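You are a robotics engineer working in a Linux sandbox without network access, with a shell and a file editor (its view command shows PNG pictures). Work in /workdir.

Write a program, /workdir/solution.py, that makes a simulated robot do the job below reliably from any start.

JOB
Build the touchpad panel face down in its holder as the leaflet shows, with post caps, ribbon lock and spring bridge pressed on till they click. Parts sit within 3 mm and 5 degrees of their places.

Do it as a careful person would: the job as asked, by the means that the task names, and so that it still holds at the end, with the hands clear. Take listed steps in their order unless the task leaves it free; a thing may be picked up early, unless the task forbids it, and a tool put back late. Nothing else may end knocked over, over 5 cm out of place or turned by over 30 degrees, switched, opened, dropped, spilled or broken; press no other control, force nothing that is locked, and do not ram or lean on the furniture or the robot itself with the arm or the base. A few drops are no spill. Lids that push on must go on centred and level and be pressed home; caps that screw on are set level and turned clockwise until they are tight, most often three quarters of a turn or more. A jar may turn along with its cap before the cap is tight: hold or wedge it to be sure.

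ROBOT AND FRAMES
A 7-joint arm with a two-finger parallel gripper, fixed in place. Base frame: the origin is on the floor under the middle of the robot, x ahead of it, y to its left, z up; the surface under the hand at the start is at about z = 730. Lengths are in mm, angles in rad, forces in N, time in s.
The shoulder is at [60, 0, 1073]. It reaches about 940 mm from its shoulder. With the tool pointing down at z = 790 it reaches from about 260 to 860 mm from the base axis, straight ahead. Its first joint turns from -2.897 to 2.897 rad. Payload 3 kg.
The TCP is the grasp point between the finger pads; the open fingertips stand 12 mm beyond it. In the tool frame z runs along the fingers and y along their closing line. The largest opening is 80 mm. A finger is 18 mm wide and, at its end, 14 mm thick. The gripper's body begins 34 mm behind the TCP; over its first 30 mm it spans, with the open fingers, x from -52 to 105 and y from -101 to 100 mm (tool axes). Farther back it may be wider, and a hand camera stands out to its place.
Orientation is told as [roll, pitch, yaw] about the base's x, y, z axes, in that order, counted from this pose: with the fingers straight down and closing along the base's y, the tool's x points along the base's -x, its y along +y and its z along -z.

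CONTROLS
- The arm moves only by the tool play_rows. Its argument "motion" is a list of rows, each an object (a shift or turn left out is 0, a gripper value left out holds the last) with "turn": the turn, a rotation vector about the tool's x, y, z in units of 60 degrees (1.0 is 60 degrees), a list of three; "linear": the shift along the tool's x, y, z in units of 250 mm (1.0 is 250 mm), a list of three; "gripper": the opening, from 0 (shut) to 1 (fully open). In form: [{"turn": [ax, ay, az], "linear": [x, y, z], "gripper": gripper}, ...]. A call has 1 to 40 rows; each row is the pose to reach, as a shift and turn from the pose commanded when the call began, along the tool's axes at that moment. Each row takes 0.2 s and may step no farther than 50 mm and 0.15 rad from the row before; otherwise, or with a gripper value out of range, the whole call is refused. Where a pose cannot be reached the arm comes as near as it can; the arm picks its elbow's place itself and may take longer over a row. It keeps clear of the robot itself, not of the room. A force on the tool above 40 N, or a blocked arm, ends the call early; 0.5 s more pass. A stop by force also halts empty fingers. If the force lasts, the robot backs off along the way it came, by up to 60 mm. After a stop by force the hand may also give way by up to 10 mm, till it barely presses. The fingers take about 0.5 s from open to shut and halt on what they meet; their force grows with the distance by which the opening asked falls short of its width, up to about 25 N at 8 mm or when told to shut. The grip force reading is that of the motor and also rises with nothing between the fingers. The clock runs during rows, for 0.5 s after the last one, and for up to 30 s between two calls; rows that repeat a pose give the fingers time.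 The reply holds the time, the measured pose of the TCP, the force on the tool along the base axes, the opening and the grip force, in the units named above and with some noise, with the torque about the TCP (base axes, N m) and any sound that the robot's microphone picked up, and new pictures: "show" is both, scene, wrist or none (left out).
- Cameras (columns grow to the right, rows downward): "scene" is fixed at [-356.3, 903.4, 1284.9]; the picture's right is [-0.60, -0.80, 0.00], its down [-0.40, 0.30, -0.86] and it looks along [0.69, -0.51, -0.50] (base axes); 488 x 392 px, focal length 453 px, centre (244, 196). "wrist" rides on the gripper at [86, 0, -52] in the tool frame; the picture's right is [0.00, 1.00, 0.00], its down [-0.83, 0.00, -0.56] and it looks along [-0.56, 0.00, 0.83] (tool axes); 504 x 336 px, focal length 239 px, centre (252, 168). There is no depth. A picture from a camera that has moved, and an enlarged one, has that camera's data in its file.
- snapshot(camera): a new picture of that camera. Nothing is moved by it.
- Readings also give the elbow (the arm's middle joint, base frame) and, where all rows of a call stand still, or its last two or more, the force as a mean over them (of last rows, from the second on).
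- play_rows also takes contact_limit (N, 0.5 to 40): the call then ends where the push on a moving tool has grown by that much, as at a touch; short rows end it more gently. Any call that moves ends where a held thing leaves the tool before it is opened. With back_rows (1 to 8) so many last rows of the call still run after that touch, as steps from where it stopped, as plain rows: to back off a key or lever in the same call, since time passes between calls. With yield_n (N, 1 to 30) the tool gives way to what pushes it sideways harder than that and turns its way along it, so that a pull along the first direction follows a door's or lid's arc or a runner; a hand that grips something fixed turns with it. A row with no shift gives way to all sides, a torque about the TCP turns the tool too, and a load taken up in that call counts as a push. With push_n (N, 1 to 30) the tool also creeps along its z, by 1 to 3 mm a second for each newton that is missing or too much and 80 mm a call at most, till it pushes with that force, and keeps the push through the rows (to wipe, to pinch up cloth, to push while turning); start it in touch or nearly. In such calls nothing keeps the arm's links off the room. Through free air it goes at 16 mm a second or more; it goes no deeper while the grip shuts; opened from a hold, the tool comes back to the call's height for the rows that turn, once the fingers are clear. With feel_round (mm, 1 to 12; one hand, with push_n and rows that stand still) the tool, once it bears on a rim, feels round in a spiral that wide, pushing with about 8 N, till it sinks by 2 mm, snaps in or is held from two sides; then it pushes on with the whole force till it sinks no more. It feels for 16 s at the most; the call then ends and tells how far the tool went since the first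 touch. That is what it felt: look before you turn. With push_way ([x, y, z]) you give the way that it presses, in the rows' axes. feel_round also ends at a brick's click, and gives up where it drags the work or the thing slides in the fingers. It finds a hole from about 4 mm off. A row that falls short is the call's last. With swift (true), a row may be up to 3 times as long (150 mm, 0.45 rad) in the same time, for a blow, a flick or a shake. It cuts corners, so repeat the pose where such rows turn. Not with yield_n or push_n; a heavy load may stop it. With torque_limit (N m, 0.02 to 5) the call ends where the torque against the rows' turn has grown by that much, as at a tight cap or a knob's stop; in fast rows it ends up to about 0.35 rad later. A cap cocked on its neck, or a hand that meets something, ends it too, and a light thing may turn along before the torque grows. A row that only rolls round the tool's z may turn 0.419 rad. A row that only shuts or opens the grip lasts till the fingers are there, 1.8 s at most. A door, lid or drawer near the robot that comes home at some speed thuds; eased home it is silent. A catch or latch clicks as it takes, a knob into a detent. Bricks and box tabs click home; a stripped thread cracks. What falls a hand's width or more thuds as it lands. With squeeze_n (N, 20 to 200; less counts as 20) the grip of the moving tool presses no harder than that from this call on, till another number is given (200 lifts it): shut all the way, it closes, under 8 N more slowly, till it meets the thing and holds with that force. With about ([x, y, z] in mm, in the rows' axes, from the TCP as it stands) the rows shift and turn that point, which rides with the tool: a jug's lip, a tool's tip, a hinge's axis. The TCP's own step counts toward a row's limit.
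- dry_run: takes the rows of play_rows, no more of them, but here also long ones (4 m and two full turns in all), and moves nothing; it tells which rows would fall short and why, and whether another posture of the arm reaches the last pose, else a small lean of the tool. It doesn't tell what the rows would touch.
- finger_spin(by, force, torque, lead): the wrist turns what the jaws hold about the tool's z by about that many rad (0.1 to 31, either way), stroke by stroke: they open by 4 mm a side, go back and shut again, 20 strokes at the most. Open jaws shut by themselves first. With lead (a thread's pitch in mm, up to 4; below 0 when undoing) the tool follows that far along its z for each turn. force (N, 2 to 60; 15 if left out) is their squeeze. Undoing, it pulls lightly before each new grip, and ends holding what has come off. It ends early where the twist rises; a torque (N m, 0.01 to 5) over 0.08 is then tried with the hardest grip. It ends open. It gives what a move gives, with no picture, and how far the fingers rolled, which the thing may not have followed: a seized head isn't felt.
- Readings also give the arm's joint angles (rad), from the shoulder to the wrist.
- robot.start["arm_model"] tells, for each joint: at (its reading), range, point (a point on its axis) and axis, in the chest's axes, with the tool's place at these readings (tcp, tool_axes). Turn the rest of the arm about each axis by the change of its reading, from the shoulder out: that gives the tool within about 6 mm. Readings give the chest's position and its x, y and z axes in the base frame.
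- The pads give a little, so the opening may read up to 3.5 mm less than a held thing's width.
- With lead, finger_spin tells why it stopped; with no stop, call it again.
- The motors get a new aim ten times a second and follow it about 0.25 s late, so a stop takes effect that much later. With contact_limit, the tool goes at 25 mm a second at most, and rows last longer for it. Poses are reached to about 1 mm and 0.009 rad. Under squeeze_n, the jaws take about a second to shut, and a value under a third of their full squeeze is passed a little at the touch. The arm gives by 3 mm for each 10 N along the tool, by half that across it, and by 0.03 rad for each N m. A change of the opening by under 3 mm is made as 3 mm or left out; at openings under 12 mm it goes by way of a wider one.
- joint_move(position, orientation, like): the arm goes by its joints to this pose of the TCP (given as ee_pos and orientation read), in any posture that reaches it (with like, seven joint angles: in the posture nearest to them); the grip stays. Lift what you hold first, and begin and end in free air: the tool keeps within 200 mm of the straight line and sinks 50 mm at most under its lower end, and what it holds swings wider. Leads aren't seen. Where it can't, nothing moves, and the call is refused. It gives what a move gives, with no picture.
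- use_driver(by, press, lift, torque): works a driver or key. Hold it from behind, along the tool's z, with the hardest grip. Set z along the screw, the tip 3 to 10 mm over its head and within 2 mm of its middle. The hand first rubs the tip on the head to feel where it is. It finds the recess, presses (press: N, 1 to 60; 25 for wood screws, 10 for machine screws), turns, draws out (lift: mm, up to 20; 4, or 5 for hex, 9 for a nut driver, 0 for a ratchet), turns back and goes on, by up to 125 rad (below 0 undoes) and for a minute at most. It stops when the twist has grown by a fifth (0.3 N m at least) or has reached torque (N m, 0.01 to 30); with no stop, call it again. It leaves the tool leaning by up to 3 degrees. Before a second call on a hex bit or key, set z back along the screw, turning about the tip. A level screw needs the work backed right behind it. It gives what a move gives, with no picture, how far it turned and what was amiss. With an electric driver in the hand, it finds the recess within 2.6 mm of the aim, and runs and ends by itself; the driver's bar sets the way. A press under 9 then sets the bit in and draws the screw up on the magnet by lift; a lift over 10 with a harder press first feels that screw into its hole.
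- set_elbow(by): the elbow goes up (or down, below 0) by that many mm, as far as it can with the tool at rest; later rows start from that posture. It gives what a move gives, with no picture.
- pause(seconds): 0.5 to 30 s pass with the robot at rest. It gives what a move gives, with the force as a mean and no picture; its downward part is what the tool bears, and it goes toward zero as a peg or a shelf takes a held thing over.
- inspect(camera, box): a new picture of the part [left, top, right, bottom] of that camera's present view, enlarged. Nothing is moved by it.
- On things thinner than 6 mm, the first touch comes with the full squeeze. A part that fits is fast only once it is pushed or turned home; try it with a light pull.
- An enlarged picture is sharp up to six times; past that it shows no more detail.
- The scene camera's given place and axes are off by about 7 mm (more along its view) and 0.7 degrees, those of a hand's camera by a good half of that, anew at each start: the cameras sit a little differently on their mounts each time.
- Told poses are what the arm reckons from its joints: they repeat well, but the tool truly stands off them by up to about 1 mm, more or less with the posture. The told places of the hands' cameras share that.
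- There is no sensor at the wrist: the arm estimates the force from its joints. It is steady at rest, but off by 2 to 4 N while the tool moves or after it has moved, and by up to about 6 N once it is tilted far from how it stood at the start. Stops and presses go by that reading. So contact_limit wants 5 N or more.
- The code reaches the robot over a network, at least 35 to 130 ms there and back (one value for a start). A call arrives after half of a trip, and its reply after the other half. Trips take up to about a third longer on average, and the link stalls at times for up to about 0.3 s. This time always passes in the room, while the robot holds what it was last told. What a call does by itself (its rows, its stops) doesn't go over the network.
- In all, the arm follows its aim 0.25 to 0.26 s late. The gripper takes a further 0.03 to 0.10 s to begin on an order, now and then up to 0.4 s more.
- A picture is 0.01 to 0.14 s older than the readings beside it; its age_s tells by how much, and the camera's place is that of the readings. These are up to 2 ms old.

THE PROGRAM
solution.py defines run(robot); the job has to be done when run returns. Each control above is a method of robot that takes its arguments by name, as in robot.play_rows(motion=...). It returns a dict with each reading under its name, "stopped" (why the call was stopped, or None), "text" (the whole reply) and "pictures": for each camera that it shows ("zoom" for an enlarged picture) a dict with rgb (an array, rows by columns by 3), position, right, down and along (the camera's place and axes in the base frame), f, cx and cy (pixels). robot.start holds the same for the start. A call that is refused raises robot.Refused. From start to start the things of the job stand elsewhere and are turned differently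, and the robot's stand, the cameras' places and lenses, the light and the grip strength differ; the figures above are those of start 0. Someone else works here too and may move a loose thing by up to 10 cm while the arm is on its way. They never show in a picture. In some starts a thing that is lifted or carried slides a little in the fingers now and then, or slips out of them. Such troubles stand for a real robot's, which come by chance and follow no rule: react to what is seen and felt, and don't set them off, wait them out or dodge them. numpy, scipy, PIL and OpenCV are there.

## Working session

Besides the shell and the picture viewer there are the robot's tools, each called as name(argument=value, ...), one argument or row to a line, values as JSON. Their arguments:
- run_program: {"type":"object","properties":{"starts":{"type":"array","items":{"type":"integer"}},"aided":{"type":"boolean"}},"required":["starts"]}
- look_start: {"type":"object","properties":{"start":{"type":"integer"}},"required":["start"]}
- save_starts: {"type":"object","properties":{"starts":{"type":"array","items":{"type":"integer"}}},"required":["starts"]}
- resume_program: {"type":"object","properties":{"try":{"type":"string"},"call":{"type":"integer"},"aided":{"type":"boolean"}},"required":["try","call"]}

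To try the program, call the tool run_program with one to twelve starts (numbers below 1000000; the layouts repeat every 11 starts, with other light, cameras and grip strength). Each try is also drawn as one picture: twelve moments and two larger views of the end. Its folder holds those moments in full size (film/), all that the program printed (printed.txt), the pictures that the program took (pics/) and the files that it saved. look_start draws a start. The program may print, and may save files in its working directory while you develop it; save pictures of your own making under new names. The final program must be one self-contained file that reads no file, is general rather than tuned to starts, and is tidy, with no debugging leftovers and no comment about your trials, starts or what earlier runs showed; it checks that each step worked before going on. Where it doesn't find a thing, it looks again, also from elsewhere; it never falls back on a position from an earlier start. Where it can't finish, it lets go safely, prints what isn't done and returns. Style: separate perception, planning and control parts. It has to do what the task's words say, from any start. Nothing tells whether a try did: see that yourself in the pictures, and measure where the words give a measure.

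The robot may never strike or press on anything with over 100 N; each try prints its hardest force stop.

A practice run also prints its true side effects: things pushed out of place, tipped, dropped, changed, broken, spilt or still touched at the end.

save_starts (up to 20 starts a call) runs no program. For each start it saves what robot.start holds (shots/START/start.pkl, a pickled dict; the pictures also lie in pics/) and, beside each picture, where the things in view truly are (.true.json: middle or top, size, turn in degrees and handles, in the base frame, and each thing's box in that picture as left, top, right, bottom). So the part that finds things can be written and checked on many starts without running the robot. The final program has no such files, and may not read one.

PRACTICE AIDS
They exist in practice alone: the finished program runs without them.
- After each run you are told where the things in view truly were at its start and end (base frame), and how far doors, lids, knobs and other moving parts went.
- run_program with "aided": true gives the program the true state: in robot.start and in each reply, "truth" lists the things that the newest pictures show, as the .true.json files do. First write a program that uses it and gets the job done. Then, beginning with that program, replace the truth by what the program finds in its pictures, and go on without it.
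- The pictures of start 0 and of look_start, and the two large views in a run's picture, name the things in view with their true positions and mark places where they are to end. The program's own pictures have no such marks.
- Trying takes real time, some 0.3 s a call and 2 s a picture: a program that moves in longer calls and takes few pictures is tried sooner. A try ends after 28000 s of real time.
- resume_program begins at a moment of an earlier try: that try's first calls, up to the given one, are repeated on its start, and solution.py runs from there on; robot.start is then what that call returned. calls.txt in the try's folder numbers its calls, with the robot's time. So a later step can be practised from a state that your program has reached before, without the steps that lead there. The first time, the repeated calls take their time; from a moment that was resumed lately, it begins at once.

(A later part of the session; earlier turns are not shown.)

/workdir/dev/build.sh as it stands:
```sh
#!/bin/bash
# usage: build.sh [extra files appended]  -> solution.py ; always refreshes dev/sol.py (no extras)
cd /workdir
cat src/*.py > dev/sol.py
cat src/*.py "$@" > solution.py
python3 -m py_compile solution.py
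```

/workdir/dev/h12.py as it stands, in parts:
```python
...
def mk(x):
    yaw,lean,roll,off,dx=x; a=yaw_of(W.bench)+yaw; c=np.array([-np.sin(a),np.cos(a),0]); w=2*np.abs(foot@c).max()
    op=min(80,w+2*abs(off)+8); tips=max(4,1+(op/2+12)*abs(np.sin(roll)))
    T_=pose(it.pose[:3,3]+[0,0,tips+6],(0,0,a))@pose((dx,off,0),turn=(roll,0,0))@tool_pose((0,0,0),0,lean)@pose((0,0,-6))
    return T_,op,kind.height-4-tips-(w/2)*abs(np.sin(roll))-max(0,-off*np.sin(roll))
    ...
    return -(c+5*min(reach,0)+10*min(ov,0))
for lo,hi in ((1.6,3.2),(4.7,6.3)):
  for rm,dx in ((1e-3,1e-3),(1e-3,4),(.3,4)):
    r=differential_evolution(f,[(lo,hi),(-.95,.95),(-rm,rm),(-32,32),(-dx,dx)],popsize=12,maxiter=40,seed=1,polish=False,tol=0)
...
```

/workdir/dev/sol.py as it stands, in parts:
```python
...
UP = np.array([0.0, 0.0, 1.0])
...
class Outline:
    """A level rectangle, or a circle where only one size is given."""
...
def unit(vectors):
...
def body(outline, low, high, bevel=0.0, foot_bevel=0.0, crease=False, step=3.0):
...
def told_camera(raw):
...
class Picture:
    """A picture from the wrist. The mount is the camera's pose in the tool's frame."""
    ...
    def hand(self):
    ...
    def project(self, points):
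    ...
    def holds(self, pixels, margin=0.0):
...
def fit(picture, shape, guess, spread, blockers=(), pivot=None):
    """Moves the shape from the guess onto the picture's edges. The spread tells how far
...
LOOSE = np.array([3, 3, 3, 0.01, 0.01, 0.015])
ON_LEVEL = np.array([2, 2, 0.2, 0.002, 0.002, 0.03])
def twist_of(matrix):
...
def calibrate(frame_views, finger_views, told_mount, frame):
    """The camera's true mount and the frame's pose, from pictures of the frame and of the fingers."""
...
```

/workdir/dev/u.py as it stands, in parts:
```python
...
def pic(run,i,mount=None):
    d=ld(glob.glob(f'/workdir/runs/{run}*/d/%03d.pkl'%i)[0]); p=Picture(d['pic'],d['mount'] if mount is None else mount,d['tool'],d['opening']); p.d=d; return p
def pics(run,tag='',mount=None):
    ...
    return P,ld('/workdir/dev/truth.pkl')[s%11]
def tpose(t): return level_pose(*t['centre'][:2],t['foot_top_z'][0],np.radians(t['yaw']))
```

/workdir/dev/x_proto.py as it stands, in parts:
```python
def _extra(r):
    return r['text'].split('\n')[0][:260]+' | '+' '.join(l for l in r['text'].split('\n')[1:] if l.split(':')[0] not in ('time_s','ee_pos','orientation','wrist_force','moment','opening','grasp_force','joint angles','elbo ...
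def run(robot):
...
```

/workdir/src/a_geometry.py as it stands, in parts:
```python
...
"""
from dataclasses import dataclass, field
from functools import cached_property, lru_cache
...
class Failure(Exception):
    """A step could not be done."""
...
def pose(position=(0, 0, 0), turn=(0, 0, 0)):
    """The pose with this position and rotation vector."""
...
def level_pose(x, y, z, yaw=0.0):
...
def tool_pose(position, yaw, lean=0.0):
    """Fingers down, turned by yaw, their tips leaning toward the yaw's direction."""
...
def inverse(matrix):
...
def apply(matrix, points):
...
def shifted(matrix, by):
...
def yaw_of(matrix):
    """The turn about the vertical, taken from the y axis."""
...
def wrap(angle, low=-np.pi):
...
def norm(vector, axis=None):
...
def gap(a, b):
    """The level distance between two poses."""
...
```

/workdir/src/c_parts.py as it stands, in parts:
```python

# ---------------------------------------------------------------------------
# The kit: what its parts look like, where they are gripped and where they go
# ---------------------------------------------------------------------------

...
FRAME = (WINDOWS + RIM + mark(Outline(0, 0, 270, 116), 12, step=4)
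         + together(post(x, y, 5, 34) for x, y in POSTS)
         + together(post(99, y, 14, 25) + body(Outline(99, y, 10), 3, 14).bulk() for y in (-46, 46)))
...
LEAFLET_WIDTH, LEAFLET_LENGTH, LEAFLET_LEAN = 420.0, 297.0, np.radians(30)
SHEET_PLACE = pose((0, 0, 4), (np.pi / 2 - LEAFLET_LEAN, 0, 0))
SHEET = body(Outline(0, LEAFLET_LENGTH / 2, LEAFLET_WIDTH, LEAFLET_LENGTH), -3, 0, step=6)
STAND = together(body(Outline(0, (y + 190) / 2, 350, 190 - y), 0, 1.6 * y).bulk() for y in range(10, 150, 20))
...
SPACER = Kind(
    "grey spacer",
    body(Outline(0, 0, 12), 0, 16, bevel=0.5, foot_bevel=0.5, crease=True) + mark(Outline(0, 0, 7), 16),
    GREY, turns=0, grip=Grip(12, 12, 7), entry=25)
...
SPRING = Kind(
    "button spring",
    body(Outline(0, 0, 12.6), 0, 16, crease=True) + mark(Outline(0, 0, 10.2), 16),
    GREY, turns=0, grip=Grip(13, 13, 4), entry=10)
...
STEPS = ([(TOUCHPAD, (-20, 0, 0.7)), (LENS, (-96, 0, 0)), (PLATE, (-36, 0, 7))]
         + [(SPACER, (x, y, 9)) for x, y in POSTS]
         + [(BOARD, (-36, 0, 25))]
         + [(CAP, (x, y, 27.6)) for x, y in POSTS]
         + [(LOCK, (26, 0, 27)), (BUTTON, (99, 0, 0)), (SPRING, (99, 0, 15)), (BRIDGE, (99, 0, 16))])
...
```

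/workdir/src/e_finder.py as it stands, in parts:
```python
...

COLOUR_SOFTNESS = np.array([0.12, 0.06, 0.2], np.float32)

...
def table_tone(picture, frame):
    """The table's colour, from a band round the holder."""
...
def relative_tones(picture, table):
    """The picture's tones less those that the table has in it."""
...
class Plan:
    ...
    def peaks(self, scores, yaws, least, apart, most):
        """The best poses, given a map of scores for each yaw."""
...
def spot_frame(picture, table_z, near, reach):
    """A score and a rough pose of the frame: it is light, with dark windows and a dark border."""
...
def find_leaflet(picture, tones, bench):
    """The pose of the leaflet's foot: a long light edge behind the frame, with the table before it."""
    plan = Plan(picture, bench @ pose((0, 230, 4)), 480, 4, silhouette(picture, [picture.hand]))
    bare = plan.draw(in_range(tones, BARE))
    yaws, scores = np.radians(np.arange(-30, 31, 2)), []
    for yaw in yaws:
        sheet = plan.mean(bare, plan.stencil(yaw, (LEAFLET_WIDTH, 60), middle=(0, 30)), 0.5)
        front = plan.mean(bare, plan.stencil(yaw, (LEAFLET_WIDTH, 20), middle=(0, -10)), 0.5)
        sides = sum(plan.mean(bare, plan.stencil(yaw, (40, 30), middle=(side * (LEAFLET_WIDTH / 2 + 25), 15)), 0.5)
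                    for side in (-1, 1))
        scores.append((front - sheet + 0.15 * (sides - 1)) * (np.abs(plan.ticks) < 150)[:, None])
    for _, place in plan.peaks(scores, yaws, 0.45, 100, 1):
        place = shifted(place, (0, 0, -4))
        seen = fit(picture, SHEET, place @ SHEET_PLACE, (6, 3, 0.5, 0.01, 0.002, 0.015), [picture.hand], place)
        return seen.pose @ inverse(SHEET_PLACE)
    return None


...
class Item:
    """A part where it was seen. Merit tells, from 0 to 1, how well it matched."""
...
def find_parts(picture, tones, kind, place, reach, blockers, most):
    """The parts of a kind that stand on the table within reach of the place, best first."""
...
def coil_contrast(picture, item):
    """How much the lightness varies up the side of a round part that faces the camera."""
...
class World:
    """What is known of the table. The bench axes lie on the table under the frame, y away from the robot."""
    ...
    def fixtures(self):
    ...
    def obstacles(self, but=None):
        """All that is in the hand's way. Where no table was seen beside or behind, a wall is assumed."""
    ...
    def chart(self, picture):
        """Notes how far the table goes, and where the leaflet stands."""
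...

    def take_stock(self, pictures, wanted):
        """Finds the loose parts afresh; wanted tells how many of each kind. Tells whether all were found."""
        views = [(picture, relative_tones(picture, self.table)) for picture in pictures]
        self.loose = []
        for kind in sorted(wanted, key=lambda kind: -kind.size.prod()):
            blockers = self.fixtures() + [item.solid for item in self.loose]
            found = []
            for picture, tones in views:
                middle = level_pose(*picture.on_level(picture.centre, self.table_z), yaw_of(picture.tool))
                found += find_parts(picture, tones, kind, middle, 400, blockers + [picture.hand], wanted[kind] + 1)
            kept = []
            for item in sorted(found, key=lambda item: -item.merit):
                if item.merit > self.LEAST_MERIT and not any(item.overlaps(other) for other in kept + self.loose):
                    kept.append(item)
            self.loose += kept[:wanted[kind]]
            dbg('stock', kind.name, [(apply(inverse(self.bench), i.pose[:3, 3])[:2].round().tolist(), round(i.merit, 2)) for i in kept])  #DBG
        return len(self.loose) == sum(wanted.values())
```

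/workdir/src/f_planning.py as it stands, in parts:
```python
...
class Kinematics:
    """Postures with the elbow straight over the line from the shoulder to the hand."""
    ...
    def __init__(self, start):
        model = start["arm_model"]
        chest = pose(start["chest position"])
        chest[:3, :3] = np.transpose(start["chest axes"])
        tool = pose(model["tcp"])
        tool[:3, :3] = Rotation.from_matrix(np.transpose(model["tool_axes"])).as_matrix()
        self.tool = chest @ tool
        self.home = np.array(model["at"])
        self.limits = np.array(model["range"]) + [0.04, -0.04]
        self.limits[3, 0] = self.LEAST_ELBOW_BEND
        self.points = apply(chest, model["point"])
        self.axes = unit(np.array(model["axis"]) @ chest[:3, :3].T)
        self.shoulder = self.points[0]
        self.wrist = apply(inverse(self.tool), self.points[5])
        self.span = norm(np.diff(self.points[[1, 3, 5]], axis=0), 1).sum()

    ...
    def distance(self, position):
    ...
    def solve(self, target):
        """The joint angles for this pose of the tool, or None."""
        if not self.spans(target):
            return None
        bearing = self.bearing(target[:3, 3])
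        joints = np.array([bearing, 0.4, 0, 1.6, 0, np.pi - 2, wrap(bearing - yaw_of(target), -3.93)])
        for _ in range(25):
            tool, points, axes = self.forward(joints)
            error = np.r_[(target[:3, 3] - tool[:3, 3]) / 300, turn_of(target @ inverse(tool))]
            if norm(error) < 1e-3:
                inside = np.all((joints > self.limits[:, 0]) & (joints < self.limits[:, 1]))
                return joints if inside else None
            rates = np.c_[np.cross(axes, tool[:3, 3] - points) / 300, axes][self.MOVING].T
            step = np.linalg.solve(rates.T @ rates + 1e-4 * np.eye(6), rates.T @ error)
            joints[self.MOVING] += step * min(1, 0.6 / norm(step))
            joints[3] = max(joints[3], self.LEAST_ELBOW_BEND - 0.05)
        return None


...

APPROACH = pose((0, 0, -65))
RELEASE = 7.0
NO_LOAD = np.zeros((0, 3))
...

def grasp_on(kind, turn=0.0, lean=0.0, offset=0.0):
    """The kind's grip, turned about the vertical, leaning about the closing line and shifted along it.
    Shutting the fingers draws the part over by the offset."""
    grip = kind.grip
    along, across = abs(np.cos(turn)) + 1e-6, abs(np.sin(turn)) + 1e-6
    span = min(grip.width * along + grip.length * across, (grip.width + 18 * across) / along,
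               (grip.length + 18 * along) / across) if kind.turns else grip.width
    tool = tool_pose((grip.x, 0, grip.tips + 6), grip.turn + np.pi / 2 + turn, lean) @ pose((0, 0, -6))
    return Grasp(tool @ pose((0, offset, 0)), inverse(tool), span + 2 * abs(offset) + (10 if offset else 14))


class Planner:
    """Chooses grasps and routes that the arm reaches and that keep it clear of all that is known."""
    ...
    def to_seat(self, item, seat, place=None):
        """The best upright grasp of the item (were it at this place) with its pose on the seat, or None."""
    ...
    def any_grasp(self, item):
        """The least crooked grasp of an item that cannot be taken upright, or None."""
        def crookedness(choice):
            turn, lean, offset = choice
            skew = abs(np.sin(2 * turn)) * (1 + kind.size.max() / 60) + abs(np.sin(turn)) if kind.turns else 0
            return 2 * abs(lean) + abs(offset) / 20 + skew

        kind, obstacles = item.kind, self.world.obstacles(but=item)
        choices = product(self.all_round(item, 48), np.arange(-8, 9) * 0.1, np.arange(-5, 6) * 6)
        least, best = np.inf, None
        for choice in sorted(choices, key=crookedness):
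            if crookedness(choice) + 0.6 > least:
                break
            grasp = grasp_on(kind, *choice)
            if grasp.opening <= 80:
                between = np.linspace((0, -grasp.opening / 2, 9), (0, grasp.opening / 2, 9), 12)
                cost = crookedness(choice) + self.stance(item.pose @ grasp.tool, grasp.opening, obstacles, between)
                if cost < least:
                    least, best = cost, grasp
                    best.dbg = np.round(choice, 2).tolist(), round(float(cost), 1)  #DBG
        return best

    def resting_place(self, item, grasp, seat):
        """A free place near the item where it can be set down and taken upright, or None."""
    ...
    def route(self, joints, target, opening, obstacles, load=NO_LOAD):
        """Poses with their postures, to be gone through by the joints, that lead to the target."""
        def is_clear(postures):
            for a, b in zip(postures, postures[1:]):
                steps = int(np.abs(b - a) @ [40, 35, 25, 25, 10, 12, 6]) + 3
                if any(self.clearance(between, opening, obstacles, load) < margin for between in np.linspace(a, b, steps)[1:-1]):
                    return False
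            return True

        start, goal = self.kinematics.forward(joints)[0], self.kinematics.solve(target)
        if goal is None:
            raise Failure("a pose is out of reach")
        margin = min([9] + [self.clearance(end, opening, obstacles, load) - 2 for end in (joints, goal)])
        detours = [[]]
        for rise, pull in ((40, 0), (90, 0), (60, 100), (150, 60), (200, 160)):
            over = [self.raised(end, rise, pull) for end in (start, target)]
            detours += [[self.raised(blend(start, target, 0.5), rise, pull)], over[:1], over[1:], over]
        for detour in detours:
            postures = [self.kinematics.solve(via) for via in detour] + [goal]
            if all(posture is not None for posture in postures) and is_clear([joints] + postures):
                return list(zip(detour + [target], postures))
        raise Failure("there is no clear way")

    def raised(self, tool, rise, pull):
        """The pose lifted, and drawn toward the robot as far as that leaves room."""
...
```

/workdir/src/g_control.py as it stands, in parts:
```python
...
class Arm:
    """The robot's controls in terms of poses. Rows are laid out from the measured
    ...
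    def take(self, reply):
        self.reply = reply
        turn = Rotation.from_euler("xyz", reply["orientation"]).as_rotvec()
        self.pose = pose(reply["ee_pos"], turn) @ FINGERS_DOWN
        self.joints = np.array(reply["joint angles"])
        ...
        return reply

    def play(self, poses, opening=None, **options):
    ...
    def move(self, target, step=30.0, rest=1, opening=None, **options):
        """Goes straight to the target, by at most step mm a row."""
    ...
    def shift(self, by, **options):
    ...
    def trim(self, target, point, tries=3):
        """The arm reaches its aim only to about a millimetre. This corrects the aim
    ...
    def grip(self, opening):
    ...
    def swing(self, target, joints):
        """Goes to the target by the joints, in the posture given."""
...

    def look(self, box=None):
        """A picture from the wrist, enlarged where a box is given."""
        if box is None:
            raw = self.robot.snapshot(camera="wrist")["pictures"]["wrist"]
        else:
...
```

```bash
cd /workdir && sed -i 's/op=min(80,w+2\*abs(off)+8);/off=np.clip(off,-(72-w)\/2,(72-w)\/2); op=w+2*abs(off)+8;/; s/for rm,dx in ((1e-3,1e-3),(1e-3,4),(.3,4)):/for rm,dx in ((1e-3,1e-3),(1e-3,8),(.2,8)):/; s/for lo,hi in ((1.6,3.2),(4.7,6.3)):/for lo,hi in eval(sys.argv[2]):/' dev/h12.py && python3 dev/h12.py 6 "((1.6,3.3),(3.3,4.7))" > /tmp/a.txt 2>&1 & (sleep 1; cd /workdir; python3 dev/h12.py 6 "((4.7,6.0),(-.4,1.6))" > /tmp/b.txt 2>&1); wait; cat /tmp/a.txt /tmp/b.txt
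```

```text
4.0 [ 2.35  0.46 -0.   -0.09 -0.  ] 50 [ 0.287  1.417  0.     0.648  0.525  1.003 -1.552]
9.3 [ 2.36  0.4  -0.   -0.07 -7.95] 50 [ 0.287  1.408  0.     0.654  0.455  1.01  -1.515]
13.3 [ 2.76  0.38 -0.1  20.72 -7.78] 80 [ 0.279  1.382  0.     0.681  0.446  1.074 -1.925]
-7.7 [ 4.7  -0.94 -0.   21.86  0.  ] 78 None
-5.3 [ 4.7  -0.95 -0.   21.82  8.  ] 78 None
-1.1 [ 4.7  -0.66 -0.2   1.29  7.98] 37 None
4.9 [ 5.52 -0.81  0.    0.04  0.  ] 50 [0.222 1.479 0.    0.605 0.934 1.09  1.299]
9.2 [ 5.48 -0.77 -0.    6.62  7.99] 63 [0.222 1.464 0.    0.622 0.891 1.05  1.345]
9.1 [ 5.48 -0.76  0.03 10.6   7.9 ] 71 [0.226 1.465 0.    0.623 0.889 1.024 1.329]
-6.1 [  0.24   0.1    0.   -16.99   0.  ] 80 [ 0.372  1.385  0.     0.664 -0.087  1.035  0.957]
-6.2 [  0.26   0.11   0.   -31.02   2.76] 80 [ 0.371  1.386  0.     0.664 -0.1    1.024  0.947]
4.8 [  0.32   0.02   0.1  -23.71   6.79] 80 [0.339 1.381 0.    0.671 0.068 1.003 0.771]
```

```bash
cd /workdir && python3 - <<'E'
s=open('src/f_planning.py').read()
s=s.replace('''def grasp_on(kind, turn=0.0, lean=0.0, offset=0.0):
    """The kind's grip, turned about the vertical, leaning about the closing line and shifted along it.
    Shutting the fingers draws the part over by the offset."""''','''def grasp_on(kind, turn=0.0, lean=0.0, offset=0.0, short=0.0):
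    """The kind's grip, turned about the vertical, leaning about the closing line, shifted along it by
    the offset (which shutting the fingers takes out) and short of the middle by a share of its size."""''')
s=s.replace('''    tool = tool_pose((grip.x, 0, grip.tips + 6), grip.turn + np.pi / 2 + turn, lean) @ pose((0, 0, -6))
''','''    pads = level_pose(grip.x, 0, grip.tips + 6, grip.turn + np.pi / 2 + turn)
    tool = pads @ tool_pose((-np.sign(lean) * short * min(grip.length, 30), 0, 0), 0, lean) @ pose((0, 0, -6))
''')
s=s.replace("turn, lean, offset = choice","turn, lean, offset, short = choice").replace("abs(offset) / 20 + skew","abs(offset) / 20 + 4 * short + skew").replace("np.arange(-5, 6) * 6)","np.arange(-4, 5) * 6, (0, 0.25))")
open('src/f_planning.py','w').write(s)
s=open('src/c_parts.py').read()
s=s.replace("SHEET = body(Outline(0, LEAFLET_LENGTH / 2, LEAFLET_WIDTH, LEAFLET_LENGTH), -3, 0, step=6)","SHEET = body(Outline(0, LEAFLET_LENGTH / 2, LEAFLET_WIDTH, LEAFLET_LENGTH), -4, 0, step=6)")
open('src/c_parts.py','w').write(s)

s=open('src/e_finder.py').read()
s=s.replace('''    for _, place in plan.peaks(scores, yaws, 0.45, 100, 1):
        place = shifted(place, (0, 0, -4))
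        seen = fit(picture, SHEET, place @ SHEET_PLACE, (6, 3, 0.5, 0.01, 0.002, 0.015), [picture.hand], place)
        return seen.pose @ inverse(SHEET_PLACE)
    return None
''','''    found = plan.peaks(scores, yaws, 0.45, 100, 1)
    return fit_leaflet([picture], shifted(found[0][1], (0, 0, -4))) if found else None


def fit_leaflet(pictures, place):
    """The leaflet's pose that agrees best with all the pictures."""
    spread = np.array([6, 3, 0.3, 0.005, 0.001, 0.015])
    information, evidence = np.diag(spread ** -2), np.zeros(6)
    for picture in pictures:
        seen = fit(picture, SHEET, place @ SHEET_PLACE, spread, [picture.hand], place)
        if seen.support > 0.5:
            information = information + seen.information
            evidence += seen.information @ twist_of(inverse(place) @ seen.pose @ inverse(SHEET_PLACE))
    x, y, _, _, _, yaw = np.linalg.solve(information, evidence)
    return place @ level_pose(x, y, 0, yaw)
''')
s=s.replace('''    def take_stock(self, pictures, wanted):
        """Finds the loose parts afresh; wanted tells how many of each kind. Tells whether all were found."""
''','''    def find_again(self, picture, item, reach):
        """The item as this picture shows it, within reach of where it was; or None."""
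        kind = SPACER if item.kind is SPRING else item.kind
        blockers = self.fixtures() + [other.solid for other in self.loose if other is not item] + [picture.hand]
        found = find_parts(picture, relative_tones(picture, self.table), kind, item.pose, reach, blockers, 3)
        dbg('again', kind.name, reach, [(round(gap(i.pose, item.pose), 1), round(i.merit, 2), getattr(i, 'dbg', 0)) for i in found])  #DBG
        if not found or found[0].merit < self.LEAST_MERIT:
            return None
        if kind is SPACER:
            dbg('coil', round(coil_contrast(picture, found[0]), 3))  #DBG
            kind = SPRING if coil_contrast(picture, found[0]) > 0.13 else SPACER
        spread = [1, 1, 0.1, 0.001, 0.001, 0.02 if kind.turns else 1e-4]
        seen = fit(picture, kind.shape, shifted(found[0].pose, (0, 0, self.table_z - item.pose[2, 3])), spread, blockers).pose
        return Item(kind, level_pose(*seen[:2, 3], self.table_z, yaw_of(seen)), found[0].merit)

    def take_stock(self, pictures, wanted):
        """Finds the loose parts afresh; wanted tells how many of each kind. Tells whether all were found.
        From afar the spring counts as a spacer."""
''')
open('src/e_finder.py','w').write(s)

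s=open('src/g_control.py').read()
a=s.index('    def look(self, box=None):')
s=s[:a]+'''    def push(self, force, rows, **options):
        """Presses straight down with this force."""
        down = (-UP @ self.pose[:3, :3]).tolist()
        return self.play([self.pose] * rows, push_n=force, push_way=down, **options)

    def heard_snap(self):
        return re.search(r"heard:.*\\b(snap|click)", self.reply["text"]) is not None

    def settle(self):
        self.play([self.pose])

    def look(self, point=None, half=56):
        """A picture from the wrist, enlarged round a point if one is given."""
        if point is None:
            raw = self.robot.snapshot(camera="wrist")["pictures"]["wrist"]
        else:
            whole = Picture(self.robot.start["pictures"]["wrist"], self.mount, self.pose, self.opening)
            size = np.array([1.5 * half, half])
            middle = np.clip(whole.project(point), size, whole.rgb.shape[1::-1] - size)
            box = np.r_[middle - size, middle + size].astype(int).tolist()
            raw = self.robot.inspect(camera="wrist", box=box)["pictures"]["zoom"]
        return Picture(raw, self.mount, self.pose, self.opening)

    def look_from_scene(self):
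        raw = self.robot.snapshot(camera="scene")["pictures"]["scene"]
        return Picture(raw, inverse(self.pose) @ told_camera(raw), self.pose, self.opening)
'''
open('src/g_control.py','w').write(s)
s=open('src/a_geometry.py').read().replace('from dataclasses','import re\nfrom collections import Counter\nfrom dataclasses',1); open('src/a_geometry.py','w').write(s)
E
cat > src/h_task.py <<'E'


# ---------------------------------------------------------------------------
# The job
# ---------------------------------------------------------------------------

ROUGH_TABLE_Z = 730.0


class Lost(Failure):
    """A part is not where it should be."""


class Assembler:
    """Finds its way round the table, then fits the parts one by one."""
    SURVEY = [(260, -20, 0), (260, -200, 0), (0, -200, 0), (-260, -200, 0), (-260, -20, 0)]
    FURTHER_SURVEY = [(0, -50, 0), (380, -100, -0.6), (380, 60, 0.3), (130, 20, -1.2), (-130, 20, 1.2),
                      (-380, 60, -0.3), (-380, -100, 0.6), (-130, -130, 0), (130, -130, 0)]
    ATTEMPTS = 5

    def __init__(self, robot):
        self.arm = Arm(robot)
        self.kinematics = Kinematics(robot.start)
        self.world = self.planner = None
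        self.steps = list(STEPS)
        self.holding = None

    # Getting about

    def travel(self, target):
        """Goes to the target by a clear route, with whatever the hand holds."""
        arm = self.arm
        load = NO_LOAD if self.holding is None else apply(self.holding.pose, self.holding.kind.shape.skin)
        for via, joints in self.planner.route(arm.joints, target, arm.opening, self.world.obstacles(), load):
            arm.swing(via, joints)
            dbg('swing', arm.reply['time_s'], arm.reply['stopped'], np.round(arm.joints - joints, 2).tolist() if np.abs(arm.joints - joints).max() > .1 else '')  #DBG
            self.check_hold()
            if arm.reply["stopped"]:
                raise Failure("the arm was stopped on its way")

    def look_from(self, target):
        self.travel(target)
        self.arm.settle()
        return self.arm.look()

    def lookout(self, position, turn=0.0):
        """A pose high over the table from which the camera looks outward."""
        bearing, radius = self.kinematics.bearing(position), max(self.kinematics.distance(position), 370)
        place = self.kinematics.shoulder[:2] + radius * np.array([np.cos(bearing), np.sin(bearing)])
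        return tool_pose((*place, ROUGH_TABLE_Z + (260 if radius < 520 else 225)), bearing + turn)

    # Finding things

    def find_frame(self):
        """Leaves the hand over the frame. Gives the frame's pose and a picture of it."""
        arm, shoulder = self.arm, self.kinematics.shoulder
        glances = [arm.look_from_scene, arm.look]
        for bearing in (None, None, 0.0, 0.6, 1.2, -0.5):
            if bearing is not None:
                target = self.lookout(shoulder + [np.cos(bearing), np.sin(bearing), 0])
                arm.swing(target, self.kinematics.solve(target))
            picture = glances.pop(0)() if glances else arm.look()
            score, frame = spot_frame(picture, ROUGH_TABLE_Z, (400, 150), 650)
            if frame is None:
                continue
            target = self.lookout(frame[:3, 3] - 190 * unit((frame[:3, 3] - shoulder) * [1, 1, 0]))
            arm.swing(target, self.kinematics.solve(target))
            arm.settle()
            picture = arm.look()
            score, frame = spot_frame(picture, ROUGH_TABLE_Z, frame[:2, 3], 200)
            if frame is not None:
                frame = fit(picture, FRAME, frame, (4, 4, 0.5, 0.002, 0.002, 0.04), [picture.hand]).pose
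                seen = fit(picture, FRAME, frame, LOOSE, [picture.hand])
                dbg('frame', round(score, 2), round(seen.support, 2))  #DBG
                if seen.support > 0.5:
                    return level_pose(*frame[:3, 3], yaw_of(frame)), picture
        raise Failure("the frame was not found")

    def get_bearings(self):
        """Finds the frame and the leaflet, and measures how the camera sits on the hand."""
        arm = self.arm
        frame, overview = self.find_frame()
        world = self.world = World(frame, table_tone(overview, frame))
        world.chart(overview)
        self.planner = Planner(self.kinematics, world, arm.mount)
        tag('cal')  #DBG
        views = []
        for x, y, yaw in ((35, 0, np.pi), (0, 10, np.pi / 2), (-35, 0, 0), (0, -10, -np.pi / 2)):
            views.append(self.look_from(world.bench @ tool_pose((x, y, 100), yaw)))
        arm.grip(25)
        finger_views = [views[-1], arm.look(arm.pose[:3, 3])]
        arm.grip(80)
        arm.mount, world.frame = calibrate(views, finger_views, arm.mount, frame)
        self.planner = Planner(self.kinematics, world, arm.mount)
        dbg('mount', twist_of(arm.mount), 'frame', twist_of(world.frame), [round(fit(p, FRAME, world.frame, ON_LEVEL, [p.hand]).support, 2) for p in views])  #DBG

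    def survey(self):
        """Looks over the table till all parts that are still needed have been found."""
        world = self.world
        wanted = Counter(SPACER if kind is SPRING else kind for kind, _ in self.steps)
        pictures = []
        tag('survey')  #DBG
        for views in (self.SURVEY, self.FURTHER_SURVEY):
            for x, y, turn in views:
                try:
                    pictures.append(self.look_from(self.lookout(apply(world.bench, (x, y, 0)), turn)))
                except NoWay:
                    continue
                world.chart(pictures[-1])
            if world.leaflet is not None:
                world.leaflet = fit_leaflet(pictures, shifted(world.leaflet, (0, 0, world.table_z - world.leaflet[2, 3])))
                dbg('leaflet', twist_of(inverse(world.bench) @ world.leaflet), world.seen_low, world.seen_high)  #DBG
            if world.take_stock(pictures, wanted):
                return

    def candidates(self, kind):
        """The loose parts that may be of this kind, nearest first."""
        loose = sorted(self.world.loose, key=lambda item: gap(item.pose, self.arm.pose))
        found = [item for item in loose if item.kind is kind]
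        return found or [item for item in loose if {item.kind, kind} == {SPACER, SPRING}]

    def examine(self, item):
        """Looks at the item from near by and brings it up to date. Tells whether it was as expected."""
        arm, world = self.arm, self.world
        tag(item.kind.name + ' table')  #DBG
        arm.settle()
        seen = None
        if item.kind.size.max() < 80:
            seen = world.find_again(arm.look(apply(item.pose, 8 * UP), 56 if item.kind.size.max() < 50 else 84), item, 16)
        if seen is None:
            seen = world.find_again(arm.look(), item, 130)
        if seen is None:
            seen = world.find_again(self.look_from(self.lookout(self.planner.raised(item.pose, 0, 100)[:3, 3])), item, 150)
        if seen is None:
            raise Lost(f"the {item.kind.name} is gone")
        change = inverse(item.pose) @ seen.pose
        expected = seen.kind is item.kind and norm(change[:2, 3]) < 8 and gap(arm.pose, item.pose) < 130 and arm.pose[2, 3] < world.table_z + 150
        if item.kind.turns == 2 and abs(yaw_of(change)) > np.pi / 2:
            seen.pose = seen.pose @ level_pose(0, 0, 0, np.pi)
        expected &= abs(yaw_of(inverse(item.pose) @ seen.pose)) < 0.15
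        dbg('examined', seen.kind.name, twist_of(inverse(item.pose) @ seen.pose), expected, err(seen))  #DBG
        item.kind, item.pose = seen.kind, seen.pose
        return expected

    # Handling parts

    def check_hold(self):
        if self.holding is not None and self.arm.opening < self.holding.kind.grip.width - 4.5:
            name, self.holding = self.holding.kind.name, None
            dbg('DROPPED', name, self.arm.reply['stopped'], self.arm.pose[:3, 3])  #DBG
            raise Lost(f"the {name} slipped out of the fingers")

    def take(self, item, grasp):
        """Comes down on the item and shuts the fingers on it."""
        arm, kind = self.arm, item.kind
        target = item.pose @ grasp.tool
        arm.move(target @ pose((0, 0, kind.grip.tips - kind.height - 6)), opening=grasp.opening)
        arm.move(target, step=5, contact_limit=10)
        miss = twist_of(inverse(target) @ arm.pose)
        if norm(miss[:3]) < 4:
            arm.grip(0)
        dbg('take', arm.reply['time_s'], miss, arm.opening, arm.reply['grasp_force'], arm.reply['stopped'])  #DBG
        if norm(miss[:3]) >= 4 or not kind.grip.width - 4.5 < arm.opening < grasp.opening - 5:
            arm.grip(grasp.opening)
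            arm.move(target @ APPROACH, step=15)
            raise Failure(f"the {kind.name} could not be gripped")
        miss *= [1, 0, 1, 0, 1, 0]
        self.world.loose.remove(item)
        self.holding = Item(kind, inverse(pose(miss[:3], miss[3:])) @ grasp.held)

    def let_go(self, retreat):
        """Opens the fingers a little and draws the hand back along them."""
        self.holding = None
        self.arm.grip(min(self.arm.opening + RELEASE + 1, 80))
        self.arm.move(self.arm.pose @ pose((0, 0, -retreat)), step=15)

    def bring_near(self, item, grasp, place):
        """Moves a part that is awkward to get at to a better place on the table."""
        arm = self.arm
        self.take(item, grasp)
        arm.shift(3 * UP, rest=0)
        arm.move(arm.pose @ pose((0, 0, -45)), step=12)
        self.check_hold()
        target = place @ inverse(self.holding.pose)
        self.travel(shifted(target, 35 * UP))
        arm.move(shifted(target, 8 * UP), step=15, rest=0)
        arm.move(shifted(target, -1 * UP), step=3, contact_limit=7)
        self.check_hold()
        self.let_go(60)
        self.world.loose.append(Item(item.kind, place))

    def fetch(self, kind, seat):
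        """Picks up a part of this kind. Gives its pose on the seat."""
        planner = self.planner
        for _ in range(10):
            items = self.candidates(kind)
            if not items:
                raise Lost(f"no {kind.name} was found")
            item, plan = next(((item, plan) for item in items if (plan := planner.to_seat(item, seat))), (items[0], None))
            grasp = plan[0] if plan else planner.any_grasp(item)
            if grasp is None:
                raise Failure(f"the {kind.name} cannot be reached")
            dbg('fetch', item.kind.name, getattr(grasp, 'dbg', ''), apply(inverse(self.world.bench), item.pose[:3, 3]).round())  #DBG
            self.travel(item.pose @ grasp.tool @ pose((0, 0, -100 if kind.size.max() > 150 else -65)))
            if not self.examine(item) or item.kind is not kind:
                continue
            if plan:
                self.take(item, grasp)
                return plan[1]
            place = planner.resting_place(item, grasp, seat)
            if place is None:
                raise Failure(f"there is no room to set down the {kind.name}")
            self.bring_near(item, grasp, place)
        raise Failure(f"the {kind.name} could not be picked up")

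    def look_at_held(self):
        """A picture of the part in the hand, and a fit of its pose."""
        arm, kind = self.arm, self.holding.kind
        picture = arm.look(apply(arm.pose, 12 * UP), 70) if kind.size.max() < 50 else arm.look()
        seen = fit(picture, kind.shape, arm.pose @ self.holding.pose, (0.7, 0.4, 2, 0.01, 0.03, 0.01), [picture.hand], arm.pose)
        dbg('held', twist_of(inverse(arm.pose) @ seen.pose @ inverse(self.holding.pose)), round(seen.support, 2), seen.count, err(Item(kind, arm.pose @ self.holding.pose), arm.pose))  #DBG
        return picture, seen

    def height_over(self, goal):
        return (self.arm.pose @ self.holding.pose)[2, 3] - goal[2, 3]

    def carry(self, goal):
        """Brings the held part over its seat and lines it up by sight. Gives the seat as seen there."""
        arm, world, kind = self.arm, self.world, self.holding.kind
        tag(kind.name + ' gripped')  #DBG
        _, before = self.look_at_held()
        before.pose = inverse(arm.pose) @ before.pose
        level = world.frame[2, 3] + 12 + max([34] + [item.pose[2, 3] + item.kind.height - world.frame[2, 3] for item in world.built])
        arm.shift((level - world.table_z) * UP, step=15)
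        self.check_hold()
        self.travel(shifted(goal, (level - goal[2, 3]) * UP) @ inverse(self.holding.pose))
        arm.move(shifted(goal, (kind.entry + 7) * UP) @ inverse(self.holding.pose), step=12)
        self.check_hold()
        tag(kind.name + ' hand')  #DBG
        picture, after = self.look_at_held()
        if min(before.support, after.support) > 0.5 and kind is not SPRING:
            if kind.size.max() > 100:
                self.holding.pose = inverse(arm.pose) @ after.pose
            else:
                self.holding.pose = inverse(arm.pose) @ after.pose @ inverse(before.pose) @ self.holding.pose
        blockers = [picture.hand, (kind.shape, arm.pose @ self.holding.pose)] + [item.solid for item in world.built]
        seen = fit(picture, FRAME, world.frame, (0.6, 0.6, 0.15, 0.001, 0.001, 0.002), blockers)
        dbg('local frame', twist_of(inverse(world.frame) @ seen.pose), round(seen.support, 2), seen.count)  #DBG
        if seen.support > 0.5 and seen.count > 40:
            goal = seen.pose @ inverse(world.frame) @ goal
        if not kind.turns:
            goal = level_pose(*goal[:3, 3], yaw_of(arm.pose @ self.holding.pose))
        hover = shifted(goal, (kind.entry + 3) * UP) @ inverse(self.holding.pose)
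        arm.move(hover)
        arm.trim(hover, self.holding.pose[:3, 3])
        self.check_hold()
        say(self, 'hover', goal)  #DBG
        return goal

    def lower(self, goal):
        """Goes down till the held part bears on something. Gives its height over the seat."""
        self.arm.shift(-(self.height_over(goal) + 3) * UP, step=2.5, rest=1, contact_limit=7)
        self.check_hold()
        say(self, 'lower', goal)  #DBG
        return self.height_over(goal)

    def ease(self, force):
        """Takes the push off again: the arm has given way to it."""
        self.arm.shift(0.27 * force * UP, step=4, rest=0)

    def insert(self, goal):
        """Sets the held part on its seat and presses it home if it clicks."""
        arm, kind = self.arm, self.holding.kind
        near_enough = min(kind.entry - 1.6, 5)
        if self.lower(goal) > near_enough:
            arm.push(10, 4, feel_round=3)
            self.check_hold()
            say(self, 'feel', goal)  #DBG
            snapped = arm.heard_snap()
            sunk = self.height_over(goal) <= near_enough + 0.6
            self.ease(10)
            if snapped:
                return
            if not sunk:
                raise Failure(f"the {kind.name} does not go into its place")
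        if kind.clicks and not arm.heard_snap():
            for force in (27, 30):
                arm.push(force, 8)
                self.check_hold()
                say(self, 'push', goal)  #DBG
                if arm.heard_snap():
                    self.ease(force)
                    return
            self.ease(30)
            raise Failure(f"the {kind.name} does not click")

    def verify(self, kind, goal):
        """Looks whether the part sits in its place."""
        tag(kind.name + ' placed')  #DBG
        picture = self.arm.look(apply(goal, 8 * UP), 84) if kind.size.max() < 50 else self.arm.look()
        spread = (1, 1, 1, 0.01, 0.01, 0.01 if kind.turns else 1e-4)
        seen = fit(picture, kind.shape, goal, spread, [picture.hand] + [item.solid for item in self.world.built])
        dbg('placed', twist_of(inverse(goal) @ seen.pose), round(seen.support, 2), seen.count, err(Item(kind, goal)))  #DBG

    def install(self, kind, seat):
        goal = self.fetch(kind, self.world.frame @ pose(seat))
        for attempt in range(3):
            goal = self.carry(goal) if attempt == 0 else goal
            try:
                self.insert(goal)
            except Lost:
                raise
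            except Failure as failure:
                print(failure)
            break
        self.let_go(55)
        self.arm.grip(60)
        self.verify(kind, goal)
        self.world.built.append(Item(kind, goal))

    def assemble(self):
        self.get_bearings()
        self.survey()
        while self.steps:
            kind, seat = self.steps[0]
            dbg('STEP', kind.name, seat, self.arm.reply['time_s'])  #DBG
            for attempt in range(2):
                try:
                    self.install(kind, seat)
                    break
                except Lost as failure:
                    print(failure)
                    after_loss(self)  #DBG
                    self.arm.shift(40 * UP, opening=80)
                    self.survey()
                except Failure as failure:
                    print(failure)
            self.steps.pop(0)


def run(robot):
    assembler = Assembler(robot)
    assembler.assemble()
    assembler.arm.shift(80 * UP, opening=80)
    finish(assembler)  #DBG
E
python3 - <<'E'
s=open('/workdir/src/f_planning.py').read()
s=s.replace('raise Failure("a pose is out','raise NoWay("a pose is out').replace('raise Failure("there is no clear way")','raise NoWay("there is no clear way")')
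s=s.replace('APPROACH = pose((0, 0, -65))','class NoWay(Failure):\n    """The hand cannot get there."""\n\n\nAPPROACH = pose((0, 0, -65))')
s=s.replace("# ---------------------------------------------------------------------------\n\nclass NoWay","# ---------------------------------------------------------------------------\n\nclass NoWay")
open('/workdir/src/f_planning.py','w').write(s)
E
cat > dev/x_log.py <<'E'


# ---- dev logging
import pickle as _pk, os as _os, traceback as _tb
np.set_printoptions(precision=3,suppress=True,linewidth=200)
_n=[0]; _tag=['']; _truth=[None]; _log=[]
def _f(a):
    if isinstance(a,np.ndarray) and a.shape==(6,): return '[%.1f %.1f %.1f|%.3f %.3f %.3f]'%tuple(a)
    return str(a).replace('np.float64','').replace('np.float32','').replace('array','')
def dbg(*a):
    with open('log.txt','a') as f: f.write(' '.join(_f(x) for x in a)+'\n')
def tag(t): _tag[0]=t
def err(item,axes=None):
    c=apply(item.pose,(0,0,item.kind.height/2)); T=[t for t in (_truth[0] or []) if t['name']==item.kind.name]
    if not T: return 'T?'
    t=min(T,key=lambda t:norm(np.array(t['centre'])-c)); d=np.array(t['centre'])-c; d[2]=sum(t['foot_top_z'])/2-c[2]
    dy=wrap(np.radians(t['yaw'])-yaw_of(item.pose))
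    if item.kind.turns==2: dy=wrap(2*dy)/2
    if axes is not None: d=d@axes[:3,:3]
    return 'T(%.1f %.1f %.1f yaw %.0f tilt %s)'%(*d,np.degrees(dy) if item.kind.turns else 0,t.get('tilt'))
def _extra(r):
    return ' '.join(l for l in r['text'].split('\n')[1:] if l.split(':')[0] not in ('time_s','ee_pos','orientation','wrist_force','moment','opening','grasp_force','joint angles','elbow','chest position','chest axes','mean force','truth') and not l.startswith('joints allow'))[:260]
def say(A,w,goal):
    r=A.arm.reply; dbg(w,r['time_s'],twist_of(inverse(goal)@A.arm.pose@A.holding.pose),'F',r['wrist_force'],r['opening'],r['stopped'] or '',_extra(r))
class _Spy:
    def __init__(s,robot,arm): s._r=robot; s._a=arm
    def __getattr__(s,k):
        v=getattr(s._r,k)
        if k not in('snapshot','inspect'): return v
        def f(**kw):
            r=v(**kw); a=s._a; _os.makedirs('d',exist_ok=True); _truth[0]=r.get('truth')
            raw=dict(list(r['pictures'].values())[0])
            _pk.dump(dict(pic=raw,tool=a.pose,opening=a.opening,mount=a.mount,truth=r.get('truth'),tag=_tag[0],q=a.joints,t=a.reply['time_s']),open('d/%03d.pkl'%_n[0],'wb'))
            dbg('  pic',_n[0],_tag[0]); _n[0]+=1
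            return r
        return f
_init=Arm.__init__
def _i(self,robot): _init(self,robot); self.robot=_Spy(robot,self)
Arm.__init__=_i
def after_loss(A):
    tag('loss'); A.arm.look(); A.arm.look_from_scene()
    k=A.steps[0][0]; dbg('LOSS',[(t['name'],apply(inverse(A.world.frame),t['centre']).round().tolist(),t['tilt']) for t in (_truth[0] or []) if t['name']==k.name])
def finish(A):
    tag('end'); A.arm.look(); dbg('END',A.arm.reply['time_s'])
_run=run
def run(robot):
    try: _run(robot)
    except Exception: dbg('CRASH',_tb.format_exc()); print('CRASH',_tb.format_exc()[-300:])
E
dev/build.sh dev/x_log.py && python3 dev/h9.py 6 10
```

```text
6 [-832. -250.] [552. 431.] 28.4s 
   fetch ribbon lock [333. 235.] r817 ([0.92, -0.8, 6.0, 0.25], 7.8) t24 q7 1.3 clr 5 -> [340. 160.] lock 5/6 -0; butt 7/2 -0; 
   fetch spring bridge [477. -37.] r671 ([3.14, 0.3, 24.0, 0.0], 2.6) t28 q7 0.0 clr 10 -> [400. -40.]
10 [-796. -251.] [540. 424.] 15.2s 
   fetch button spring [375. 224.] r870 ([1.67, -0.7, -18.0, 0.0], 4.5) t14 q7 1.7 clr 7 -> [320. 140.]
```

run_program(
  starts=[22],
  aided=true,
)

```text
start 22: the program ran to its end; ended at 466 s after 369 calls; force stops 0; side effects: none; picture: runs/015_start22/film.png
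truly, at the start (base frame, mm): display lens middle [241.0, 592.0, 737.0], turned 75.0 degrees; touchpad middle [641.0, 350.0, 745.0], turned -137.0 degrees; backing plate middle [283.0, 810.0, 736.0], turned -48.0 degrees; circuit board middle [96.0, 582.0, 742.0], turned 134.0 degrees; grey spacer middle [234.0, 349.0, 738.0], turned 11.0 degrees; grey spacer middle [174.0, 639.0, 738.0], turned 27.0 degrees; grey spacer middle [533.0, 219.0, 738.0], turned -106.0 degrees; grey spacer middle [178.0, 465.0, 738.0], turned -37.0 degrees; door button middle [730.0, 271.0, 742.0], turned -16.0 degrees; button spring middle [379.0, 309.0, 738.0], turned 77.0 degrees; post cap middle [625.0, 245.0, 736.0], turned -14.0 degrees; post cap middle [537.0, 120.0, 736.0], turned -29.0 degrees; post cap middle [276.0, 414.0, 736.0], turned -27.0 degrees; post cap middle [331.0, 239.0, 736.0], turned 96.0 degrees; ribbon lock middle [275.0, 327.0, 737.0], turned -74.0 degrees; spring bridge middle [652.0, 155.0, 743.0], turned -136.0 degrees
truly, at the end (base frame, mm): display lens middle [353.0, 502.0, 743.0], turned 135.0 degrees; backing plate middle [396.0, 460.0, 750.0], turned -45.0 degrees; circuit board middle [396.0, 459.0, 773.0], turned -45.0 degrees; grey spacer middle [305.0, 489.0, 753.0], turned 25.0 degrees; grey spacer middle [426.0, 369.0, 753.0], turned -4.0 degrees; grey spacer middle [486.0, 430.0, 753.0], turned -92.0 degrees; grey spacer middle [366.0, 550.0, 753.0], turned 23.0 degrees; door button middle [491.0, 364.0, 748.0], turned -45.0 degrees; button spring middle [491.0, 365.0, 759.0], turned 77.0 degrees; post cap middle [425.0, 369.0, 770.0], turned -16.0 degrees; post cap middle [486.0, 430.0, 770.0], turned 4.0 degrees; post cap middle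 [305.0, 489.0, 770.0], turned -40.0 degrees; post cap middle [366.0, 550.0, 770.0], turned 95.0 degrees; ribbon lock middle [440.0, 416.0, 770.0], turned -44.0 degrees; spring bridge middle [491.0, 364.0, 765.0], turned -45.0 degrees; panel frame middle [421.0, 434.0, 753.0], turned -45.0 degrees
```

```bash
cd /workdir && cp solution.py dev/sol_015.py
cat runs/015_start22/printed.txt | head; grep -v "^  pic\|^swing" runs/015_start22/log.txt | cut -c1-210 | head -75
```

```text
frame 0.55 0.82
mount [90.1 2.9 -55.3|-0.464 -0.463 1.522] frame [420.1 434.1 736.8|0.000 0.000 -0.780] [(0.84), (0.73), (0.81), (0.66)]
leaflet [74.3 202.5 0.0|0.000 0.000 -0.088] [-810.344 -248.691] [543.173 422.434]
stock backing plate [([-363.0, 170.0], (0.79))]
stock circuit board [([-335.0, -124.0], (0.73))]
stock touchpad [([216.0, 95.0], (0.86))]
stock door button [([333.0, 102.0], (0.86))]
stock spring bridge [([362.0, -35.0], (0.66)), ([360.0, -36.0], (0.48)), ([358.0, -34.0], (0.3))]
stock display lens [([-239.0, -11.0], (0.54)), ([-112.0, 358.0], (0.47))]
stock ribbon lock [([-29.0, -175.0], (0.35)), ([-550.0, -100.0], (0.35))]
stock post cap [([-89.0, -117.0], (0.75)), ([277.0, 7.0], (0.73)), ([303.0, -142.0], (0.73)), ([74.0, -202.0], (0.73))]
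stock grey spacer [([-318.0, -28.0], (0.75)), ([58.0, -120.0], (0.71)), ([-72.0, -192.0], (0.69)), ([-194.0, -148.0], (0.68)), ([230.0, -73.0], (0.67)), ([-602.0, -120.0], (0.41))]
STEP touchpad (-20, 0, 0.7) 44.2
fetch touchpad  [216.  95.   0.]
again touchpad 130 [((29.5), (0.86), ([0.93, 0.85, 1.  , 1.  , 1.  , 1.32]))]
examined touchpad [-25.9 14.1 0.0|0.000 0.000 -0.027] False T(1.3 -0.4 -0.8 yaw -1 tilt 0)
fetch touchpad  [231. 120.   0.]
again touchpad 130 [((0.8), (0.9), ([0.96, 0.87, 1.  , 1.  , 1.  , 1.37]))]
examined touchpad [-0.6 0.5 0.0|0.000 0.000 -0.009] True T(0.5 -0.4 -0.8 yaw -0 tilt 0)
take 61.0 [-0.1 0.1 0.1|-0.000 -0.003 -0.002] 6.5 35.6 None
held [-0.7 -0.1 0.4|0.001 0.005 -0.000] 0.8 182 T(-0.7 -0.1 0.7 yaw -1 tilt 0)
held [-0.7 -0.1 0.5|0.000 0.005 -0.001] 0.78 183 T(-0.9 0.1 0.7 yaw -0 tilt 0)
local frame [-0.1 -0.5 -0.1|-0.000 -0.000 0.001] 0.68 310
hover 69.7 [-0.4 0.3 6.1|0.004 -0.000 0.004] F [1.6, -0.5, -0.3] 6.5  
lower 71.2 [0.3 0.4 0.1|0.002 -0.000 0.004] F [1.7, 0.3, 0.8] 6.5 stopped in row 5: the force on the tool changed by as much as was asked; the commanded pose now lies on the row's line, as far along as the tool
placed [0.0 0.9 -1.0|-0.019 0.002 0.007] 0.88 214 T(0.5 0.1 -0.3 yaw -0 tilt 0)
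STEP display lens (-96, 0, 0) 75.3
fetch display lens  [-239.  -11.    0.]
again display lens 16 []
again display lens 130 [((2.5), (0.77), ([0.8 , 0.94, 0.99, 1.  , 1.  , 1.44]))]
examined display lens [-2.4 0.3 0.0|0.000 0.000 0.011] True T(-0.2 -0.2 -0.8 yaw -1 tilt 0)
take 83.1 [-0.2 0.0 -0.7|-0.002 -0.002 0.000] 24.9 36.2 None
held [-1.1 -0.0 1.8|-0.000 0.014 0.000] 1.0 70 T(0.1 -0.4 0.9 yaw -1 tilt 0)
held [-1.1 -0.1 2.2|-0.005 -0.001 -0.011] 0.94 68 T(0.4 0.2 0.9 yaw -1 tilt 0)
local frame [0.1 0.1 -0.1|-0.000 -0.000 0.001] 0.9 120
hover 89.8 [-0.3 0.2 5.7|0.003 -0.002 0.004] F [-0.1, -0.5, -0.2] 24.8  
lower 91.5 [-0.4 -1.0 -0.2|-0.003 -0.002 -0.003] F [0.3, -0.1, 0.7] 24.8 stopped in row 5: the force on the tool changed by as much as was asked; the commanded pose now lies on the row's line, as far along as t
placed [-0.4 -1.5 -2.0|0.015 -0.002 -0.004] 0.94 101 T(1.0 0.5 -0.6 yaw -1 tilt 0)
STEP backing plate (-36, 0, 7) 95.3
fetch backing plate ([4.71, 0.3, 0.0, 0.0], 2.5) [-363.  170.    0.]
again backing plate 130 [((2.1), (0.57), ([0.64, 0.87, 0.95, 1.  , 1.  , 1.24]))]
examined backing plate [0.5 2.0 0.0|0.000 0.000 -0.014] True T(-0.7 -1.3 -0.8 yaw -1 tilt 0)
take 103.5 [-0.1 -0.3 0.1|0.002 -0.000 -0.007] 47.5 36.3 None
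fetch backing plate  [-340.  100.    0.]
again backing plate 130 [((0.3), (0.71), ([1.  , 0.92, 0.81, 0.83, 1.  , 1.24]))]
examined backing plate [-0.2 -0.1 0.0|0.000 0.000 -0.004] True T(0.4 0.5 -0.8 yaw -0 tilt 0)
take 121.3 [0.5 -0.0 0.6|-0.004 0.001 -0.002] 27.6 36.0 None
held [-0.2 0.0 1.5|-0.001 0.003 0.000] 0.98 175 T(0.2 0.0 0.5 yaw -0 tilt 0)
held [-0.1 -0.1 0.7|-0.001 -0.010 0.000] 0.8 176 T(-0.3 0.3 0.6 yaw -0 tilt 0)
local frame [-0.0 0.0 0.0|0.000 0.000 0.000] 0.0 0
hover 128.7 [-0.3 -0.2 31.2|0.003 0.002 -0.002] F [1.2, -0.6, -1.0] 27.6  
lower 132.5 [-0.3 0.9 -0.7|0.001 0.001 -0.002] F [0.9, -1.1, 2.0] 27.6 stopped in row 15: the force on the tool changed by as much as was asked; the commanded pose now lies on the row's line, as far along as th
placed [0.0 0.7 -0.8|-0.001 -0.002 0.001] 0.94 232 T(0.5 0.6 -0.8 yaw -0 tilt 0)
STEP grey spacer (-121, -43, 9) 136.3
fetch grey spacer  [  58. -120.    0.]
again grey spacer 16 [((2.0), (0.66), ([0.71, 0.87, 1.  , 1.  , 1.  , 4.31]))]
coil 0.27
examined button spring [1.3 -0.0 0.0|0.000 0.000 0.000] False T(0.9 0.5 -0.8 yaw 0 tilt 0)
fetch grey spacer  [ -72. -192.    0.]
again grey spacer 16 [((1.2), (0.74), ([0.86, 0.75, 1.  , 1.  , 1.  , 4.34]))]
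coil 0.04
examined grey spacer [0.0 -1.2 0.0|0.000 0.000 0.000] True T(-0.7 1.2 -0.8 yaw 0 tilt 0)
take 147.6 [0.2 0.5 -0.3|0.000 0.000 0.003] 10.9 36.2 None
held [0.1 -0.0 0.7|-0.003 -0.002 0.000] 0.94 67 T(-0.8 0.3 0.8 yaw 0 tilt 0)
held [-0.1 -0.0 0.9|-0.002 -0.004 0.000] 1.0 67 T(-0.4 -0.4 0.7 yaw 0 tilt 0)
local frame [-0.1 0.7 0.0|0.000 0.000 -0.000] 0.93 42
hover 154.0 [0.2 0.3 28.2|-0.004 0.001 -0.003] F [1.4, -0.2, 1.9] 10.9  
lower 157.5 [0.1 0.2 -0.3|-0.004 0.001 -0.003] F [2.5, -0.4, 1.6] 10.9 stopped in row 14: the force on the tool changed by as much as was asked; the commanded pose now lies on the row's line, as far along as th
placed [-0.2 -0.2 -0.0|0.003 0.000 -0.000] 0.7 97 T(-0.3 0.8 -0.8 yaw 0 tilt 0)
STEP grey spacer (-121, 43, 9) 161.6
fetch grey spacer  [-194. -148.    0.]
again grey spacer 16 [((1.4), (0.72), ([0.77, 0.88, 1.  , 1.  , 1.  , 4.33]))]
coil 0.028
examined grey spacer [-1.2 -0.6 0.0|0.000 0.000 -0.000] True T(-0.2 0.7 -0.8 yaw 0 tilt 0)
take 169.1 [0.1 -0.2 0.1|-0.002 -0.002 0.001] 10.8 36.0 None
```

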